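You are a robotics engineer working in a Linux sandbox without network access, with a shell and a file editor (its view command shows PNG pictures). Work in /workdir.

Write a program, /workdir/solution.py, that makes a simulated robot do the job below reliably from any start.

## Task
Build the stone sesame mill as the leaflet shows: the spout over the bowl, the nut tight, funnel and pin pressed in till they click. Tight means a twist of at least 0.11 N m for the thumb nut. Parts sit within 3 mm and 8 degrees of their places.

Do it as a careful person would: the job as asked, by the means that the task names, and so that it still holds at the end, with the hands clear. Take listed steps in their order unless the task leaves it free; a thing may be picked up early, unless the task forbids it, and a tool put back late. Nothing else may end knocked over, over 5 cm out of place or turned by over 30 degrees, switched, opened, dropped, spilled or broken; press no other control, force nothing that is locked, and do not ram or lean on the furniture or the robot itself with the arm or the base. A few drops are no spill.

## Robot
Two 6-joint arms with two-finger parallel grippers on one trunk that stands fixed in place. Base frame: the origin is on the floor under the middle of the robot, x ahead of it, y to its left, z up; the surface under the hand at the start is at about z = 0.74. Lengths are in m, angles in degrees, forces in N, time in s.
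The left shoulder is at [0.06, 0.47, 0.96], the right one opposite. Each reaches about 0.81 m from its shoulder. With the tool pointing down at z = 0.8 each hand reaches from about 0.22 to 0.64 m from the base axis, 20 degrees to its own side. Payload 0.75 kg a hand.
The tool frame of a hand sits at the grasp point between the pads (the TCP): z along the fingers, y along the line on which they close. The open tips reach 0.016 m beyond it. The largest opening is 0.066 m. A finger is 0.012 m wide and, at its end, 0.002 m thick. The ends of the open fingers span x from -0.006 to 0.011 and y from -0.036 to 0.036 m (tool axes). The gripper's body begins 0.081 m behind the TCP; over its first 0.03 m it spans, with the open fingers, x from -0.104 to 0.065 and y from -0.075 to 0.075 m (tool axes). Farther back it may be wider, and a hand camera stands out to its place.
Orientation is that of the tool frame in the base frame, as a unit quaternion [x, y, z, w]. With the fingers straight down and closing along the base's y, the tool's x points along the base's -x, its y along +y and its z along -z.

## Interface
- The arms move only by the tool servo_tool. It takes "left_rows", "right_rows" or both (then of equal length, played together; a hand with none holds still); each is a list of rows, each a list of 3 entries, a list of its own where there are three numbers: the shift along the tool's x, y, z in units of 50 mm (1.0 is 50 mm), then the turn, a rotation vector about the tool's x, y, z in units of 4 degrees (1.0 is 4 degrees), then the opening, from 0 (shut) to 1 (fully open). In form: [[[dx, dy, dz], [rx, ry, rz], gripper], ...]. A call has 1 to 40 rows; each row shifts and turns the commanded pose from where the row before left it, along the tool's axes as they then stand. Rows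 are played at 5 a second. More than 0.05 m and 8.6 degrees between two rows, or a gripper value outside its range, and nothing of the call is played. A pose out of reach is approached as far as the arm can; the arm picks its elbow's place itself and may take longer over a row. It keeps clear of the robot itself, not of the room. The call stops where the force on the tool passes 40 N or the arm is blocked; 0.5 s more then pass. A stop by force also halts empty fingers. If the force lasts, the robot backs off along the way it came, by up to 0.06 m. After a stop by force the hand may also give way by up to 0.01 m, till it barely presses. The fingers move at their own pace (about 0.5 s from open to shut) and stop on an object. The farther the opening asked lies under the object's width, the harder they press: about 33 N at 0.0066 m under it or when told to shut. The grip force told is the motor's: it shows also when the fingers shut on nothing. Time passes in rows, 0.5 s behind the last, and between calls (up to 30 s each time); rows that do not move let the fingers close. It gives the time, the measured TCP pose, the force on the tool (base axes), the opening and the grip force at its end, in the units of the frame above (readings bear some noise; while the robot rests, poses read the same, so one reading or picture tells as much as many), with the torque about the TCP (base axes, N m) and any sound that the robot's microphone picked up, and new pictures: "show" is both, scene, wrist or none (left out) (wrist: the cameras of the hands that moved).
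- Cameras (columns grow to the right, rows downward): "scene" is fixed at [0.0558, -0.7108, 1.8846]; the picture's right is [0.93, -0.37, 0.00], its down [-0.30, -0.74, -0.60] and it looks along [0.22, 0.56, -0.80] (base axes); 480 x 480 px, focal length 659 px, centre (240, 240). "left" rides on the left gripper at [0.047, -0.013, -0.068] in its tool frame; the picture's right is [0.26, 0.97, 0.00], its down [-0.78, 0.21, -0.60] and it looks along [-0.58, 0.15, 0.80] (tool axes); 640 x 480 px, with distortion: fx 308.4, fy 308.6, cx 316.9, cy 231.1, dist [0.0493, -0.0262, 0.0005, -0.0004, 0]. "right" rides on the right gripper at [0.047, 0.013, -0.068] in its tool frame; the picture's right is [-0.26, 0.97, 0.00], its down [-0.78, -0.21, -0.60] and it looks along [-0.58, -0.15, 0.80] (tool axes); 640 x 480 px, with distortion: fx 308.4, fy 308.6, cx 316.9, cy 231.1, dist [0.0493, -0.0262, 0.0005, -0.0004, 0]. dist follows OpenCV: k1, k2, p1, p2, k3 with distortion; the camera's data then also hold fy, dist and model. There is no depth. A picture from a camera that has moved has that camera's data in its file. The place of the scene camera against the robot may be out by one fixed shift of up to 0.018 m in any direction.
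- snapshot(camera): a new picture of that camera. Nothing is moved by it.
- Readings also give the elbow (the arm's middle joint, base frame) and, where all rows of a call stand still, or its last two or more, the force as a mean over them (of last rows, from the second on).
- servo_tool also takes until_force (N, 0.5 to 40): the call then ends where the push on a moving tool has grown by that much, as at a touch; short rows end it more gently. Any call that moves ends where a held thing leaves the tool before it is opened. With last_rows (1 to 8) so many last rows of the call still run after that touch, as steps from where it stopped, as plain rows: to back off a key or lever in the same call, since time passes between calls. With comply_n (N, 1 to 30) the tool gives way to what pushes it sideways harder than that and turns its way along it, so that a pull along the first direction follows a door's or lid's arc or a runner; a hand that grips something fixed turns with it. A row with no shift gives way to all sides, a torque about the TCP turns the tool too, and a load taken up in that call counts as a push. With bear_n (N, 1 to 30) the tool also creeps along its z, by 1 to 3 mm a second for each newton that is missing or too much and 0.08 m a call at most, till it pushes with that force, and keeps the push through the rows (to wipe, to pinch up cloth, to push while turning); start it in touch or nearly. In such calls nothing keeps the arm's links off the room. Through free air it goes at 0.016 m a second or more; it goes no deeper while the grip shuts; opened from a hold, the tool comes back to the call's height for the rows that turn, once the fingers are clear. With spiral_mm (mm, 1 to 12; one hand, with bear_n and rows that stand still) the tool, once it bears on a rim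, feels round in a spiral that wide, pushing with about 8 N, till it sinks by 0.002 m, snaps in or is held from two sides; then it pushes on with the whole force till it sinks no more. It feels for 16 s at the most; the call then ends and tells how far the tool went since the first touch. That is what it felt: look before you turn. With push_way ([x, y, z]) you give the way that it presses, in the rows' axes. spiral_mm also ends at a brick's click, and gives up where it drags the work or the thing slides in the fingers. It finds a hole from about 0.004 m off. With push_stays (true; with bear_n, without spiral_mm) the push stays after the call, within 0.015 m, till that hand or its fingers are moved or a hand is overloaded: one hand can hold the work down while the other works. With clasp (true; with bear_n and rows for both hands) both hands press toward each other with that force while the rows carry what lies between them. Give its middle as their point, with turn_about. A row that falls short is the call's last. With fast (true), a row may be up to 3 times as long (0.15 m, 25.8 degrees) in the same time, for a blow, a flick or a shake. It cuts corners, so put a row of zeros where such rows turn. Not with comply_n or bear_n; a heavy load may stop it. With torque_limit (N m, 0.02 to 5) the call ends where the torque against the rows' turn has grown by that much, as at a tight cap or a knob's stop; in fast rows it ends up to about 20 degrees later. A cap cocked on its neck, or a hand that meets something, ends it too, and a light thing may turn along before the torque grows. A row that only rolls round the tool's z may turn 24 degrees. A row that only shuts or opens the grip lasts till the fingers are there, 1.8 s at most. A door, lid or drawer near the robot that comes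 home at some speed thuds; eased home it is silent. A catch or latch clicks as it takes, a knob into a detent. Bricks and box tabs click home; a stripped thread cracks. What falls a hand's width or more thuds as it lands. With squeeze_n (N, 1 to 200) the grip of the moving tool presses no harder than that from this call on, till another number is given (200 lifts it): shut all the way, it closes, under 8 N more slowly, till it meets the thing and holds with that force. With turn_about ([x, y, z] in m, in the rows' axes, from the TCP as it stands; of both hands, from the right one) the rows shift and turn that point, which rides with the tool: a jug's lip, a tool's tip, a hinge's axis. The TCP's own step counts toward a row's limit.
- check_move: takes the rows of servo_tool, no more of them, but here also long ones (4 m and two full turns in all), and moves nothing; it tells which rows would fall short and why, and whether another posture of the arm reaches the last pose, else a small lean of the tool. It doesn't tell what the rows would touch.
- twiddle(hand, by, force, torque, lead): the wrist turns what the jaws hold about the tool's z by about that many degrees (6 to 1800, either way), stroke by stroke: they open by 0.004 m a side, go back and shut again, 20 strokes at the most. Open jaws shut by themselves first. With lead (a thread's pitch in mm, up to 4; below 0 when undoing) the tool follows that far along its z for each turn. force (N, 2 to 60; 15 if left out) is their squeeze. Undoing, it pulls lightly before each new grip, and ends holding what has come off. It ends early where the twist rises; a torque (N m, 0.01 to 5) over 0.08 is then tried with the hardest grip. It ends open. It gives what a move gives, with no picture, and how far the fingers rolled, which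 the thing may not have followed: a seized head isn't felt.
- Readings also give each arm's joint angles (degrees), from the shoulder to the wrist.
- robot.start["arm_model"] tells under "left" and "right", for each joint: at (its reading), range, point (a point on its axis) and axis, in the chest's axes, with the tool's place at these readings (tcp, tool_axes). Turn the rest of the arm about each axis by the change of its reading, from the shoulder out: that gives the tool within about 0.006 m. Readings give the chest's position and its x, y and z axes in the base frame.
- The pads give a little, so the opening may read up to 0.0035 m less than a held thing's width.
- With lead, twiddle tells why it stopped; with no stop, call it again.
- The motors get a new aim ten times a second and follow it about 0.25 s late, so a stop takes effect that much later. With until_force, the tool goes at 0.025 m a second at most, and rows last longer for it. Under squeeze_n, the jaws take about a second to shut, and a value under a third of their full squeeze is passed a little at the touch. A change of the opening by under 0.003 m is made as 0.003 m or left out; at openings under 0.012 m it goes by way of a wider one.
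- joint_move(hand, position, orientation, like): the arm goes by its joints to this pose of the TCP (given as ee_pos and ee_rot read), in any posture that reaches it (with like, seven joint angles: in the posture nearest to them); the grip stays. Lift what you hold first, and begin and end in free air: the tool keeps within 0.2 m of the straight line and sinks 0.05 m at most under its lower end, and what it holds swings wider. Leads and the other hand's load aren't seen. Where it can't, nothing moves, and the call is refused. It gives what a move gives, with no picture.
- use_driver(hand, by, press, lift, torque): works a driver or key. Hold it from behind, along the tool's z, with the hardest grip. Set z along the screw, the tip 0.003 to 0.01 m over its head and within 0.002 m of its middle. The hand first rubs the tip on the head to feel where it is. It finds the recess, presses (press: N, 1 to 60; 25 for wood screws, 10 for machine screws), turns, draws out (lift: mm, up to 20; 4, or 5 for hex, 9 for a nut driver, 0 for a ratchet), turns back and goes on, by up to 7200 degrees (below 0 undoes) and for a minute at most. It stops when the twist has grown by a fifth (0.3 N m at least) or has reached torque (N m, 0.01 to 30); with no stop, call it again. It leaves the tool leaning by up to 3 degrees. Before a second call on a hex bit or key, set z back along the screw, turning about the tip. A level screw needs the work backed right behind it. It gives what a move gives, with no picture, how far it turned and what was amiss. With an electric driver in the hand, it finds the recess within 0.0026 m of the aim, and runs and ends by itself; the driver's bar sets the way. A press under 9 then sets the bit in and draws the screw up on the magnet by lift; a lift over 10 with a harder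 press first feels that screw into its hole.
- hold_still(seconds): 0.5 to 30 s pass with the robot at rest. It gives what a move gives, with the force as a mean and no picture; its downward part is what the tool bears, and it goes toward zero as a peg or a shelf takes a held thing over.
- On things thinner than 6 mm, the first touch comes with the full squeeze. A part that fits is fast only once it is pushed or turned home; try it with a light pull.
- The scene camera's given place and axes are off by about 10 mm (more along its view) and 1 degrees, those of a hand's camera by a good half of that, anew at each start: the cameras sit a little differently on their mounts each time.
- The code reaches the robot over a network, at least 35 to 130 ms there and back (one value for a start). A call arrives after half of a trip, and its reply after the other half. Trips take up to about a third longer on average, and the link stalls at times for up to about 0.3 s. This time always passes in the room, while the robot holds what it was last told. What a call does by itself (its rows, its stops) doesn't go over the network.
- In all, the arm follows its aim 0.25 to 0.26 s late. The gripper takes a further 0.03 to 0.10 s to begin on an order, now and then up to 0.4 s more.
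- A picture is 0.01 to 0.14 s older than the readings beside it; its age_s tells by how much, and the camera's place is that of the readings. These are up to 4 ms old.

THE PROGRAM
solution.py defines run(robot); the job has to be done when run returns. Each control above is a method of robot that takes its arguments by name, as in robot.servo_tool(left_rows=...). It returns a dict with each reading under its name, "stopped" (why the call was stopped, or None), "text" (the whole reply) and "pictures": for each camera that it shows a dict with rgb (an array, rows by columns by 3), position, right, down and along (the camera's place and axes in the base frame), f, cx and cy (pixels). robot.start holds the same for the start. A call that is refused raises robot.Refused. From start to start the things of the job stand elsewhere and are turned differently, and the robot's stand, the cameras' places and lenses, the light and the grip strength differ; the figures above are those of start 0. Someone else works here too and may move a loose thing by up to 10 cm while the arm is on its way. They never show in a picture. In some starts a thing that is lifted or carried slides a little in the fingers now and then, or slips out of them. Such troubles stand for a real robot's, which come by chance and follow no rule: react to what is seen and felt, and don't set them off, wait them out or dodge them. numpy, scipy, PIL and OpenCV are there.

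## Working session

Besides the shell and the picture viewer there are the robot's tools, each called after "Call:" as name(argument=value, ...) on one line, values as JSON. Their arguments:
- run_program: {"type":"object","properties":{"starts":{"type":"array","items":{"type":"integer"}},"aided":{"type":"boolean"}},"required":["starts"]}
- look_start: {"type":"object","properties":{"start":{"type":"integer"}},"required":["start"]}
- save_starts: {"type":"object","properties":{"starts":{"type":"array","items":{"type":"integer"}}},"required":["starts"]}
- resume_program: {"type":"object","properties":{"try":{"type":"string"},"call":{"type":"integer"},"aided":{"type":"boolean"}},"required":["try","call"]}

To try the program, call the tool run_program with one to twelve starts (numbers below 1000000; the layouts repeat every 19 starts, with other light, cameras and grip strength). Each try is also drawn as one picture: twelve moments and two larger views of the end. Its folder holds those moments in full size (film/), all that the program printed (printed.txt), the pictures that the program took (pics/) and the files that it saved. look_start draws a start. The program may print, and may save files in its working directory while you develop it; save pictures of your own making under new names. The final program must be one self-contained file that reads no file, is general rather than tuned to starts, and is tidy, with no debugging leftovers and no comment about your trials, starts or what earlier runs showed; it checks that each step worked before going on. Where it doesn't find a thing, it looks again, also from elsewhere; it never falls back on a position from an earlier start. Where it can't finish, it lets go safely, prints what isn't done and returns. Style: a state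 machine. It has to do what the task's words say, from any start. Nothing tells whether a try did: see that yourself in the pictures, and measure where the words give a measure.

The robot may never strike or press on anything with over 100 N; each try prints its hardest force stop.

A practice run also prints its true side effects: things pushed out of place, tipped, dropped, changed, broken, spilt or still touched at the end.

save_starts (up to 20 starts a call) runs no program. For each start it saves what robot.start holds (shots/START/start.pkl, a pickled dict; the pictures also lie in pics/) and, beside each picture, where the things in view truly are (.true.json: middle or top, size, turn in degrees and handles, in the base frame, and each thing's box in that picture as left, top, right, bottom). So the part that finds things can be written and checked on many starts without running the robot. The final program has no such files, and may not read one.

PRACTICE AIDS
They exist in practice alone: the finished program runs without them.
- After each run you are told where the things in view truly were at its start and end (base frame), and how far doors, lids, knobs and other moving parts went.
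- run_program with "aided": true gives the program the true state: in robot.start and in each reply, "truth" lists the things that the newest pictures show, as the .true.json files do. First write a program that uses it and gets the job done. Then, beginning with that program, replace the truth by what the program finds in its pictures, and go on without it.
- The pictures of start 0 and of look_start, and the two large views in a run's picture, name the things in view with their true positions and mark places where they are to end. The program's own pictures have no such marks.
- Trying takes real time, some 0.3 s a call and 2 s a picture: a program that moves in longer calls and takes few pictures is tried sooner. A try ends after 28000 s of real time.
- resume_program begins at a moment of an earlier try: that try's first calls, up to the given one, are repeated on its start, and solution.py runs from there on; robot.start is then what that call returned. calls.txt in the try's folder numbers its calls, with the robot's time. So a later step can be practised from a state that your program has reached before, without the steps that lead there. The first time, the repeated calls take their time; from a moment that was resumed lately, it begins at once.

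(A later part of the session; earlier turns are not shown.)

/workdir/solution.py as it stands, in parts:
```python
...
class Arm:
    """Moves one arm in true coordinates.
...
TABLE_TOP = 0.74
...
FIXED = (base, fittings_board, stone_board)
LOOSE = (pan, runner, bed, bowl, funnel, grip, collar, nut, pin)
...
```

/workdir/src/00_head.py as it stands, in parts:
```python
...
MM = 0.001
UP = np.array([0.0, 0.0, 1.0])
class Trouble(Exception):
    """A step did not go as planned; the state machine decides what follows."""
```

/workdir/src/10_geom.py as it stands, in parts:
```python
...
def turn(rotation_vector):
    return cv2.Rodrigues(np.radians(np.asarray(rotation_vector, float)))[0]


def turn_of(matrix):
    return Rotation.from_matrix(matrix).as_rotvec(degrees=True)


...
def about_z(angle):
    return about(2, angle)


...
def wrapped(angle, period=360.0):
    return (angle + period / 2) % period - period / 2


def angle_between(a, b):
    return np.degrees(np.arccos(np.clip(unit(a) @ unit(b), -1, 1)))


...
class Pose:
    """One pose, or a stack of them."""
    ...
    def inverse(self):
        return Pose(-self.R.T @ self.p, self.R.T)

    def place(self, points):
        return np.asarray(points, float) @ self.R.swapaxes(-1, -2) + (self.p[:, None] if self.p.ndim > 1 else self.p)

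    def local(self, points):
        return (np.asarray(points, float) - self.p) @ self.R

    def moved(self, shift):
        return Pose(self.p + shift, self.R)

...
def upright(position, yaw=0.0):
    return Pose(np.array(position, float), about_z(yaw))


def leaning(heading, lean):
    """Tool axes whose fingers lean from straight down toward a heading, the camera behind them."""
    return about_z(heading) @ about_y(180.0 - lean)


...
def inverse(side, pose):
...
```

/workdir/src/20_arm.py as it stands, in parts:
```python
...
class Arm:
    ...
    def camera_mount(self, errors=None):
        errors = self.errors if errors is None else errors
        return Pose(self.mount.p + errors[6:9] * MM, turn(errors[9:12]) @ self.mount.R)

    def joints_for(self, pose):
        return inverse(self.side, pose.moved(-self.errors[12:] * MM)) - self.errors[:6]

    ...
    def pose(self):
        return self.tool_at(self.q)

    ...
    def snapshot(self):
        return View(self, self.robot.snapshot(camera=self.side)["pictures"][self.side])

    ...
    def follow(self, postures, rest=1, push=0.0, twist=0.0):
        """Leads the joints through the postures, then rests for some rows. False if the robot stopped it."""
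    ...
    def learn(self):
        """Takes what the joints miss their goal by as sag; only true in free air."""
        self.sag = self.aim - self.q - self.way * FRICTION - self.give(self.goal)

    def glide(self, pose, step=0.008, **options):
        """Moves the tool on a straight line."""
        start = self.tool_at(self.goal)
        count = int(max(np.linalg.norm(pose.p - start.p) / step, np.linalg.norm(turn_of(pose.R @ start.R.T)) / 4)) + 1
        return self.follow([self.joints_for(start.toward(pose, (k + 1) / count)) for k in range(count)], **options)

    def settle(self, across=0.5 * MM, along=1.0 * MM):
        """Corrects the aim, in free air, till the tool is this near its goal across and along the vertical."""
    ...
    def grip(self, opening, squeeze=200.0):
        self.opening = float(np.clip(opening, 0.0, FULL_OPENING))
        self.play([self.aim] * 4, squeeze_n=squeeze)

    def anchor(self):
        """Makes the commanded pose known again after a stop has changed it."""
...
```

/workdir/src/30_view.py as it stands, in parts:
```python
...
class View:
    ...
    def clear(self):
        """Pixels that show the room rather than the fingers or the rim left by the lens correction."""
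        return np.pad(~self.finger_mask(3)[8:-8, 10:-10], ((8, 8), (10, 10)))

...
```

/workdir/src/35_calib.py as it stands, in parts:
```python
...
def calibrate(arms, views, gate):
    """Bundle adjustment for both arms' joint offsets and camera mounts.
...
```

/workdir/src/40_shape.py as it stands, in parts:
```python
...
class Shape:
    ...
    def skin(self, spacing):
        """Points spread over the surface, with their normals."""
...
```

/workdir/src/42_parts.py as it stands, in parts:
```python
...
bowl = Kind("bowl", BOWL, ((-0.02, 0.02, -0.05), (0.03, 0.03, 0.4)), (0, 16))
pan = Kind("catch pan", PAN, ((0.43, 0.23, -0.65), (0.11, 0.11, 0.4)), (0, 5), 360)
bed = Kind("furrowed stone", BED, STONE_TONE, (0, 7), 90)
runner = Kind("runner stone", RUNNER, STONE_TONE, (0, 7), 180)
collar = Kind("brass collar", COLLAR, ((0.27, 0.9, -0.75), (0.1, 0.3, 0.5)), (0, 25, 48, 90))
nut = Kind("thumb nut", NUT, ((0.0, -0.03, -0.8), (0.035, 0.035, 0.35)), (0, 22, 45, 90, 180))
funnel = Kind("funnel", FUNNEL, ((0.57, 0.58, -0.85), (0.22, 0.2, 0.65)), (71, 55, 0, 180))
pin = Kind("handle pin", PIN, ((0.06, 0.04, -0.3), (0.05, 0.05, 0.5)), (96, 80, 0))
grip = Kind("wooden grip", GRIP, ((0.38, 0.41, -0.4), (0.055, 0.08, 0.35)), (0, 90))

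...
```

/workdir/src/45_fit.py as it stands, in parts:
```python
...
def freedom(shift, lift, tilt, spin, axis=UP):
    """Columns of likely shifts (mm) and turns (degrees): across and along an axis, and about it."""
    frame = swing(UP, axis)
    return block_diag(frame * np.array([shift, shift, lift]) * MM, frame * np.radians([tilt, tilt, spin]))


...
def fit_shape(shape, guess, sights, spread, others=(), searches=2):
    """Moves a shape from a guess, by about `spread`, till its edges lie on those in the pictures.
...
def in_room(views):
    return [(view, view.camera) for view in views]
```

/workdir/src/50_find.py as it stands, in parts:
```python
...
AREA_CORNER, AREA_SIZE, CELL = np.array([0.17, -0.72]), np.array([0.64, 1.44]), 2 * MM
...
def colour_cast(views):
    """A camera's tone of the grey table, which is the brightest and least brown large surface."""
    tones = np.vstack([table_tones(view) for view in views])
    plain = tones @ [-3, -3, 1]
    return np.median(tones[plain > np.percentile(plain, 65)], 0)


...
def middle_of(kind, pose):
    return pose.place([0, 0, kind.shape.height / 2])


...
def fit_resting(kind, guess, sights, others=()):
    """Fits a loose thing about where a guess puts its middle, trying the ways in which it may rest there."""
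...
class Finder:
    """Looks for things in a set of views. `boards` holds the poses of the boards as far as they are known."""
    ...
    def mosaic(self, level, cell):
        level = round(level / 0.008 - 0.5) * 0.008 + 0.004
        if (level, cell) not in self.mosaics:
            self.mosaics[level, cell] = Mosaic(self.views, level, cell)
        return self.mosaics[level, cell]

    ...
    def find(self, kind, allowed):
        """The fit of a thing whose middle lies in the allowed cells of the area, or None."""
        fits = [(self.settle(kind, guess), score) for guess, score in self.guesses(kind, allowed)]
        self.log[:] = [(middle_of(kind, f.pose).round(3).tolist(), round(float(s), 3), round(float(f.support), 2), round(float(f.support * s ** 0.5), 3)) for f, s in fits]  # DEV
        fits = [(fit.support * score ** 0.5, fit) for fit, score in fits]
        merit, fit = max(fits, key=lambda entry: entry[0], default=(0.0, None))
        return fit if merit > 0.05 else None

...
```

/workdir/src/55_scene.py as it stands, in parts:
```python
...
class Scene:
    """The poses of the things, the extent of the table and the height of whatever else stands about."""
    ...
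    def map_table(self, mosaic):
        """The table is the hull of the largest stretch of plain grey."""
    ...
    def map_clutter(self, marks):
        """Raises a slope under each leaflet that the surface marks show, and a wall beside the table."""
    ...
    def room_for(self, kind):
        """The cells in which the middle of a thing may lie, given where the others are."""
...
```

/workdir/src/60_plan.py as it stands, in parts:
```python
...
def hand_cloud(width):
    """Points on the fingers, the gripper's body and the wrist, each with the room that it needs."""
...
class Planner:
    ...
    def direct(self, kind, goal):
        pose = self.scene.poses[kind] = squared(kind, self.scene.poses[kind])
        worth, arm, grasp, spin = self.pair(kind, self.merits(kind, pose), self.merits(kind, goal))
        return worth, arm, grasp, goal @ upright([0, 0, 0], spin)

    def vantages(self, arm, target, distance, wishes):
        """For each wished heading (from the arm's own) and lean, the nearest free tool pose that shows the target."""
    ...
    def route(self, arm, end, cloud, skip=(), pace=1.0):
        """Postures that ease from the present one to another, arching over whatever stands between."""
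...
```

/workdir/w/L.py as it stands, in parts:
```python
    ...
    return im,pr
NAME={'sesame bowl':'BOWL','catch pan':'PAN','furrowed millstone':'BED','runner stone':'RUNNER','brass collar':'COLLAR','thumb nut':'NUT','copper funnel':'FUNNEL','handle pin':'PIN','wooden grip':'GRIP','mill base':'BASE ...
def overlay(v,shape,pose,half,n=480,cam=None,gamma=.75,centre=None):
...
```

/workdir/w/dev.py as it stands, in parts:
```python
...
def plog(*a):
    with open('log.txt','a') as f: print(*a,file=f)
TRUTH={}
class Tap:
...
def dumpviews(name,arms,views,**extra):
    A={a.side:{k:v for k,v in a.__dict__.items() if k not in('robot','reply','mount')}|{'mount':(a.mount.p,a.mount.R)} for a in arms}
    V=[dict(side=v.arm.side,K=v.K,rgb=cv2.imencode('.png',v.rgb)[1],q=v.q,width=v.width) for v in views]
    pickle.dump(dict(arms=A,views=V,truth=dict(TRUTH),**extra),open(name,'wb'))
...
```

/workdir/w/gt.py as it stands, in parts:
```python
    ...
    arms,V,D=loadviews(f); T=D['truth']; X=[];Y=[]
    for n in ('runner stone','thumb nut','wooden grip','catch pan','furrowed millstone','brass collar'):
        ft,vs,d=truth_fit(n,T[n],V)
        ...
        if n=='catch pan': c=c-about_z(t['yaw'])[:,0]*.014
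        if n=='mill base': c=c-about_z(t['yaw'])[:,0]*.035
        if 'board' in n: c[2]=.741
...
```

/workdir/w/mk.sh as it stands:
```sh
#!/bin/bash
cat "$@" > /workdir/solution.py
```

```bash
cd /workdir; cat > src/70_work.py <<'E'
# ---------------------------------------------------------------- the work

# Survey poses of the left hand: x, y, heading, lean and sideways tilt. The right hand's are their mirror images.
SURVEY = [(0.34, 0.19, -15, -20, 5), (0.37, 0.12, 65, -15, 20), (0.49, 0.07, 45, -25, 20), (0.51, 0.25, -80, -15, 0),
          (0.47, 0.52, -90, -20, -15), (0.32, 0.5, -85, -25, -10), (0.4, 0.55, -20, -25, 15), (0.36, 0.45, -10, -25, -20),
          (0.31, 0.44, 20, -15, 25)]
SURVEY_POSTURES = [inverse("left", Pose(np.array([x, y, 1.0]), leaning(heading, lean) @ turn([tilt, 0, 0])))
                   for x, y, heading, lean, tilt in SURVEY]
PARKED = inverse("left", Pose(np.array([0.28, 0.55, 1.1]), leaning(10, 0)))


@dataclass(frozen=True)
class Seat:
    """Where a part belongs: on which thing, how far along that one's x and z, and how far above it first meets it (mm)."""
    on: Kind
    x: float
    z: float
    entry: float


SEATS = {bowl: Seat(base, 110, 22, 8), pan: Seat(base, 0, 66, 106), bed: Seat(base, 0, 80, 92),
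         runner: Seat(base, 0, 104, 68), collar: Seat(base, 0, 146, 26), nut: Seat(base, 0, 158, 14),
         funnel: Seat(runner, -36, 16.3, 12), pin: Seat(runner, 36, 16.1, 12), grip: Seat(pin, 0, 16, 40)}


class Worker:
    def __init__(self, robot):
        self.arms = [Arm(robot, side) for side in ("left", "right")]
        self.scene = Scene()
        self.planner = Planner(self.arms, self.scene)

    def park(self, arm):
        posture = PARKED * MIRROR[arm.side]
        if np.abs(arm.goal - posture).max() > 1:
            arm.follow(self.planner.route(arm, posture, hand_cloud(arm.width)), rest=0)

    def travel(self, arm, posture, carried=None):
        for other in self.arms:
            if other is not arm:
                self.park(other)
        cloud, skip = hand_cloud(arm.opening if carried is None else arm.width), []
        if carried is not None:
            kind, held = carried
            points = held.place(kind.shape.skin(6 * MM)[0])
            cloud, skip = np.vstack([cloud, np.c_[points, np.zeros(len(points))]]), [kind]
        if arm.adrift:
            arm.anchor()
        if not arm.follow(self.planner.route(arm, posture, cloud, skip, 1.0 if carried is None else 0.6), rest=2):
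            raise Trouble("the arm was stopped on its way")
        arm.learn()

    def look(self, arm, target, distance, wishes):
        views = []
        for tool in self.planner.vantages(arm, target, distance, wishes):
            self.travel(arm, arm.joints_for(tool))
            views.append(arm.snapshot())
        return views

    def survey(self):
        views = []
        for arm, postures in zip(self.arms, (SURVEY_POSTURES, SURVEY_POSTURES[::-1])):
            for posture in postures:
                self.travel(arm, posture * MIRROR[arm.side])
                views.append(arm.snapshot())
        return views

    def others(self, kind):
        """The things that may hide part of this one."""
        return [(other.shape, pose) for other, pose in self.scene.poses.items() if other is not kind and other.shape.radius
                and np.linalg.norm((pose.p - self.scene.poses[kind].p)[:2]) < 0.15]

    def refit(self, kind, views, spread, searches=1):
        fit = fit_shape(kind.shape, self.scene.poses[kind], in_room(views), spread, self.others(kind), searches)
        plog('   refit', kind.name, 'sup %.2f n %d' % (fit.support, fit.count), 'moved', ((fit.pose.p - self.scene.poses[kind].p) * 1e3).round(1), turn_of(fit.pose.R @ self.scene.poses[kind].R.T).round(1))  # DEV
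        return fit

    def goal(self, kind):
        seat = SEATS[kind]
        return self.scene.poses[seat.on] @ upright([seat.x * MM, 0, seat.z * MM])
E
cat > w/e4.py <<'E'
def truth_rel(robot,names):
    TRUTH.clear(); robot.snapshot(camera='scene')
    if 'mill base' not in TRUTH: plog('   no base in truth'); return
    b=TRUTH['mill base']; B=upright(np.array(b['centre'])-about_z(b['yaw'])[:,0]*.035-[0,0,.086],b['yaw'])
    plog('   TRUTH base',b['centre'],b['yaw'],b['tilt'],*['| %s %s yaw %.0f tilt %d'%(n,(B.local(t['centre'])*1e3).round(0),wrapped(t['yaw']-b['yaw']),t['tilt']) for n,t in TRUTH.items() if n in names])
TN={bowl:'sesame bowl',pan:'catch pan',bed:'furrowed millstone',runner:'runner stone',collar:'brass collar',nut:'thumb nut',funnel:'copper funnel',pin:'handle pin',grip:'wooden grip'}
def st(arm,tag): plog('   ',tag,'lag',(arm.lag*1e3).round(1),'dq',(arm.q-arm.goal).round(2),'sag',arm.sag.round(2),'F',arm.reply[arm.side+'_force'],'w %.1f'%(arm.width*1e3),'n',arm.robot.n)
def run(robot):
    robot=Tap(robot); W=Worker(robot); sc=W.scene; t0=time.time(); keep=[]
    views=W.survey(); calibrate(W.arms,views,10); e,marks=calibrate(W.arms,views,.7)
    for a in W.arms: a.cast=colour_cast([v for v in views if v.arm is a])
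    F=Finder(views,{}); sc.map_table(F.mosaic(TABLE_TOP,CELL))
    for k in FIXED+LOOSE:
        F.boards=sc.boards; f=F.find(k,sc.room_for(k))
        if f: sc.poses[k]=f.pose
        if k is base: sc.map_clutter(marks)
    bv=[v for a in W.arms[::-1] for v in W.look(a,sc.poses[base].place([0,0,.11]),.19,[(-35,15),(0,32),(35,15)])]
    e,_=calibrate(W.arms,views+bv,.7); sc.poses[base]=W.refit(base,bv,freedom(2,2,.3,1),2).pose
    plog('survey done',e,time.time()-t0,robot.n); keep+=bv
    try:
      for kind in (bowl,pan,bed,runner,collar):
        hold=HOLDS[kind]; w,arm,grasp,goal=W.planner.direct(kind,W.goal(kind)); plog(kind.name,w,arm.side,'lean',angle_between(grasp.axis,-UP))
        vs=W.look(arm,middle_of(kind,sc.poses[kind]),.11+1.2*kind.shape.radius,[(-35,5),(35,5)])
        f=fit_resting(kind,sc.poses[kind],in_room(vs),W.others(kind)); plog('   inspect sup %.2f'%f.support,'moved',((f.pose.p-sc.poses[kind].p)*1e3).round(1),'tilt',angle_between(f.pose.axis,UP)); sc.poses[kind]=f.pose
        w,arm,grasp,goal=W.planner.direct(kind,W.goal(kind)); plog(kind.name,w,arm.side,'lean',angle_between(grasp.axis,-UP))
        if w<0: continue
        rise=W.planner.rise(kind,sc.poses[kind]); tool=sc.poses[kind]@grasp
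        arm.opening=hold.opening; W.travel(arm,arm.joints_for(tool.moved(UP*(rise+.012)))); st(arm,'hover')
        arm.glide(tool.moved(UP*.03)); st(arm,'30'); arm.settle(1*MM,2*MM); st(arm,'settled')
        v=arm.snapshot(); keep.append(v); f=W.refit(kind,[v],freedom(1.5,1,.3,.5)); sc.poses[kind]=f.pose; tool=f.pose@grasp
        for h in (.015,.005,0): arm.glide(tool.moved(UP*h)); st(arm,h); arm.learn()
        arm.settle(.7*MM,.7*MM); st(arm,'settled'); v=arm.snapshot(); keep.append(v); f=W.refit(kind,[v],freedom(1,1,.3,.5))
        held=v.tool.inverse()@f.pose
        arm.grip(0,hold.squeeze); st(arm,'shut'); plog('   finger force',arm.reply[arm.side+'_finger_force'])
        arm.load=hold.weight; arm.glide(tool.moved(UP*rise),rest=2); st(arm,'lifted'); arm.learn()
        def inhand(held):
            v=arm.snapshot(); keep.append(v); f=fit_shape(kind.shape,held,[(v,arm.camera_mount())],freedom(1.5,1.5,2,1,held.axis))
            plog('   in hand sup %.2f'%f.support,(held.p*1e3).round(1),'moved',((f.pose.p-held.p)*1e3).round(1),turn_of(f.pose.R@held.R.T).round(1),'sd',(np.sqrt(np.diag(f.covariance))*[1e3,1e3,1e3,57,57,57]).round(2)); return f.pose
        held=inhand(held)
        rise=W.planner.rise(kind,goal); tool=goal@held.inverse(); seat=SEATS[kind]
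        W.travel(arm,arm.joints_for(tool.moved(UP*(rise+.008))),(kind,held)); st(arm,'over'); arm.settle(1*MM,2*MM); st(arm,'settled')
        held=inhand(held); tool=goal@held.inverse()
        arm.glide(tool.moved(UP*(seat.entry*MM+.010))); st(arm,'entry+10'); arm.settle(); st(arm,'settled')
        if kind in (pan,bed,runner):
            ob=next(a for a in W.arms if a is not arm); ovs=[]; sg=1 if ob.side=='right' else -1
            for tl in W.planner.vantages(ob,sc.poses[base].place([0,0,.17]),.2,[(10*sg,35),(-45*sg,35)]):
                ob.follow(W.planner.route(ob,ob.joints_for(tl),hand_cloud(.066)),rest=2); ovs.append(ob.snapshot())
            W.park(ob); keep+=ovs; sc.poses[kind]=arm.pose@held
            W.refit(kind,ovs,freedom(2,3,1,1),2); W.refit(base,ovs,freedom(1,1,.2,.5),1); plog('   expected off',(goal.local(sc.poses[kind].p)*1e3).round(1))
        arm.glide(tool.moved(UP*(seat.entry*MM+.003))); arm.settle(); st(arm,'entry+3')
        stuck=0
        while stuck<2:
            h=(arm.pose.p-tool.p)[2]; arm.glide(tool.moved(UP*max(h-.008-.004*stuck,-.005))); h2=(arm.pose.p-tool.p)[2]; st(arm,'h %.1f'%(h2*1e3))
            stuck=stuck+1 if h-h2<.001 else 0
        arm.load=0; arm.glide(tool.moved(UP*h2)); st(arm,'eased')
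        arm.grip(hold.opening); st(arm,'open'); arm.glide(tool.moved(UP*rise),rest=0); sc.poses[kind]=goal
        vs=W.look(arm,middle_of(kind,goal),.17,[(-30,20),(30,20)]); keep+=vs; W.refit(kind,vs,freedom(1.5,3,1,3),2); W.refit(base,vs,freedom(1,1,.2,.5))
        W.park(arm); truth_rel(robot,[TN[kind]]); plog('time',time.time()-t0,robot.n)
        if h2>.005: break
    finally:
        dumpviews('v.pkl',W.arms,keep,poses={k.name:(p.p,p.R) for k,p in sc.poses.items()})
E
w/mk.sh src/*.py w/dev.py w/e4.py; python -c "import solution"
```

```text
(no output)
```

Call:
run_program(starts=[9,8], aided=true)

```text
start 9: the program ran to its end; ended at 462 s after 315 calls; force stops 0; side effects: none; picture: runs/014_start9/film.png
truly, at the start (base frame, m): mill base middle [0.453, 0.017, 0.826], turned -83.0 degrees; sesame bowl middle [0.292, -0.456, 0.757], turned -136.0 degrees; catch pan middle [0.347, 0.329, 0.756], turned -93.0 degrees; furrowed millstone middle [0.542, 0.427, 0.766], turned 142.0 degrees; runner stone middle [0.472, 0.249, 0.769], turned -93.0 degrees; brass collar middle [0.35, -0.351, 0.754], turned 80.0 degrees; wooden grip middle [0.399, -0.327, 0.771], turned 13.0 degrees; thumb nut middle [0.296, -0.355, 0.756], turned 123.0 degrees; copper funnel middle [0.517, -0.158, 0.76], turned -93.0 degrees; handle pin middle [0.389, -0.247, 0.756], turned 90.0 degrees; millstone board middle [0.399, 0.315, 0.744], turned -93.0 degrees; mill fittings board middle [0.405, -0.265, 0.751], turned -90.0 degrees
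truly, at the end (base frame, m): mill base middle [0.453, 0.017, 0.826], turned -83.0 degrees; sesame bowl middle [0.461, -0.057, 0.779], turned 105.0 degrees; catch pan middle [0.45, 0.039, 0.814], turned -84.0 degrees; furrowed millstone middle [0.449, 0.052, 0.838], turned -83.0 degrees; runner stone middle [0.472, 0.249, 0.769], turned -93.0 degrees; brass collar middle [0.35, -0.351, 0.754], turned 80.0 degrees; wooden grip middle [0.399, -0.327, 0.771], turned 13.0 degrees; thumb nut middle [0.296, -0.355, 0.756], turned 123.0 degrees; copper funnel middle [0.517, -0.158, 0.76], turned -93.0 degrees; handle pin middle [0.389, -0.247, 0.756], turned 90.0 degrees; blue tea bowl middle [0.373, -0.688, 0.763], turned -90.0 degrees; millstone board middle [0.399, 0.315, 0.744], turned -93.0 degrees

start 8: the program ran to its end; ended at 468 s after 288 calls; force stops 5, the hardest at 40 N; side effects: none; picture: runs/014_start8/film.png
truly, at the start (base frame, m): mill base middle [0.462, -0.03, 0.826], turned 167.0 degrees; sesame bowl middle [0.346, -0.261, 0.765], turned -137.0 degrees; catch pan middle [0.376, 0.28, 0.756], turned -82.0 degrees; runner stone middle [0.513, 0.226, 0.769], turned -82.0 degrees; brass collar middle [0.53, -0.257, 0.754], turned 71.0 degrees; wooden grip middle [0.507, -0.384, 0.771], turned 80.0 degrees; thumb nut middle [0.38, -0.353, 0.756], turned -74.0 degrees; copper funnel middle [0.344, -0.424, 0.76], turned -30.0 degrees; handle pin middle [0.46, -0.366, 0.756], turned 11.0 degrees; millstone board middle [0.429, 0.277, 0.744], turned -82.0 degrees; mill fittings board middle [0.456, -0.319, 0.751], turned -83.0 degrees
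truly, at the end (base frame, m): mill base middle [0.461, -0.028, 0.826], turned 168.0 degrees; catch pan middle [0.482, -0.032, 0.814], turned 168.0 degrees; furrowed millstone middle [0.496, -0.035, 0.838], turned 167.0 degrees; runner stone middle [0.513, 0.226, 0.769], turned -82.0 degrees; brass collar middle [0.53, -0.257, 0.754], turned 71.0 degrees; wooden grip middle [0.507, -0.384, 0.771], turned 80.0 degrees; thumb nut middle [0.38, -0.353, 0.756], turned -74.0 degrees; copper funnel middle [0.344, -0.424, 0.76], turned -30.0 degrees; handle pin middle [0.46, -0.366, 0.756], turned 11.0 degrees; blue tea bowl middle [0.423, -0.738, 0.763], turned -90.0 degrees
```

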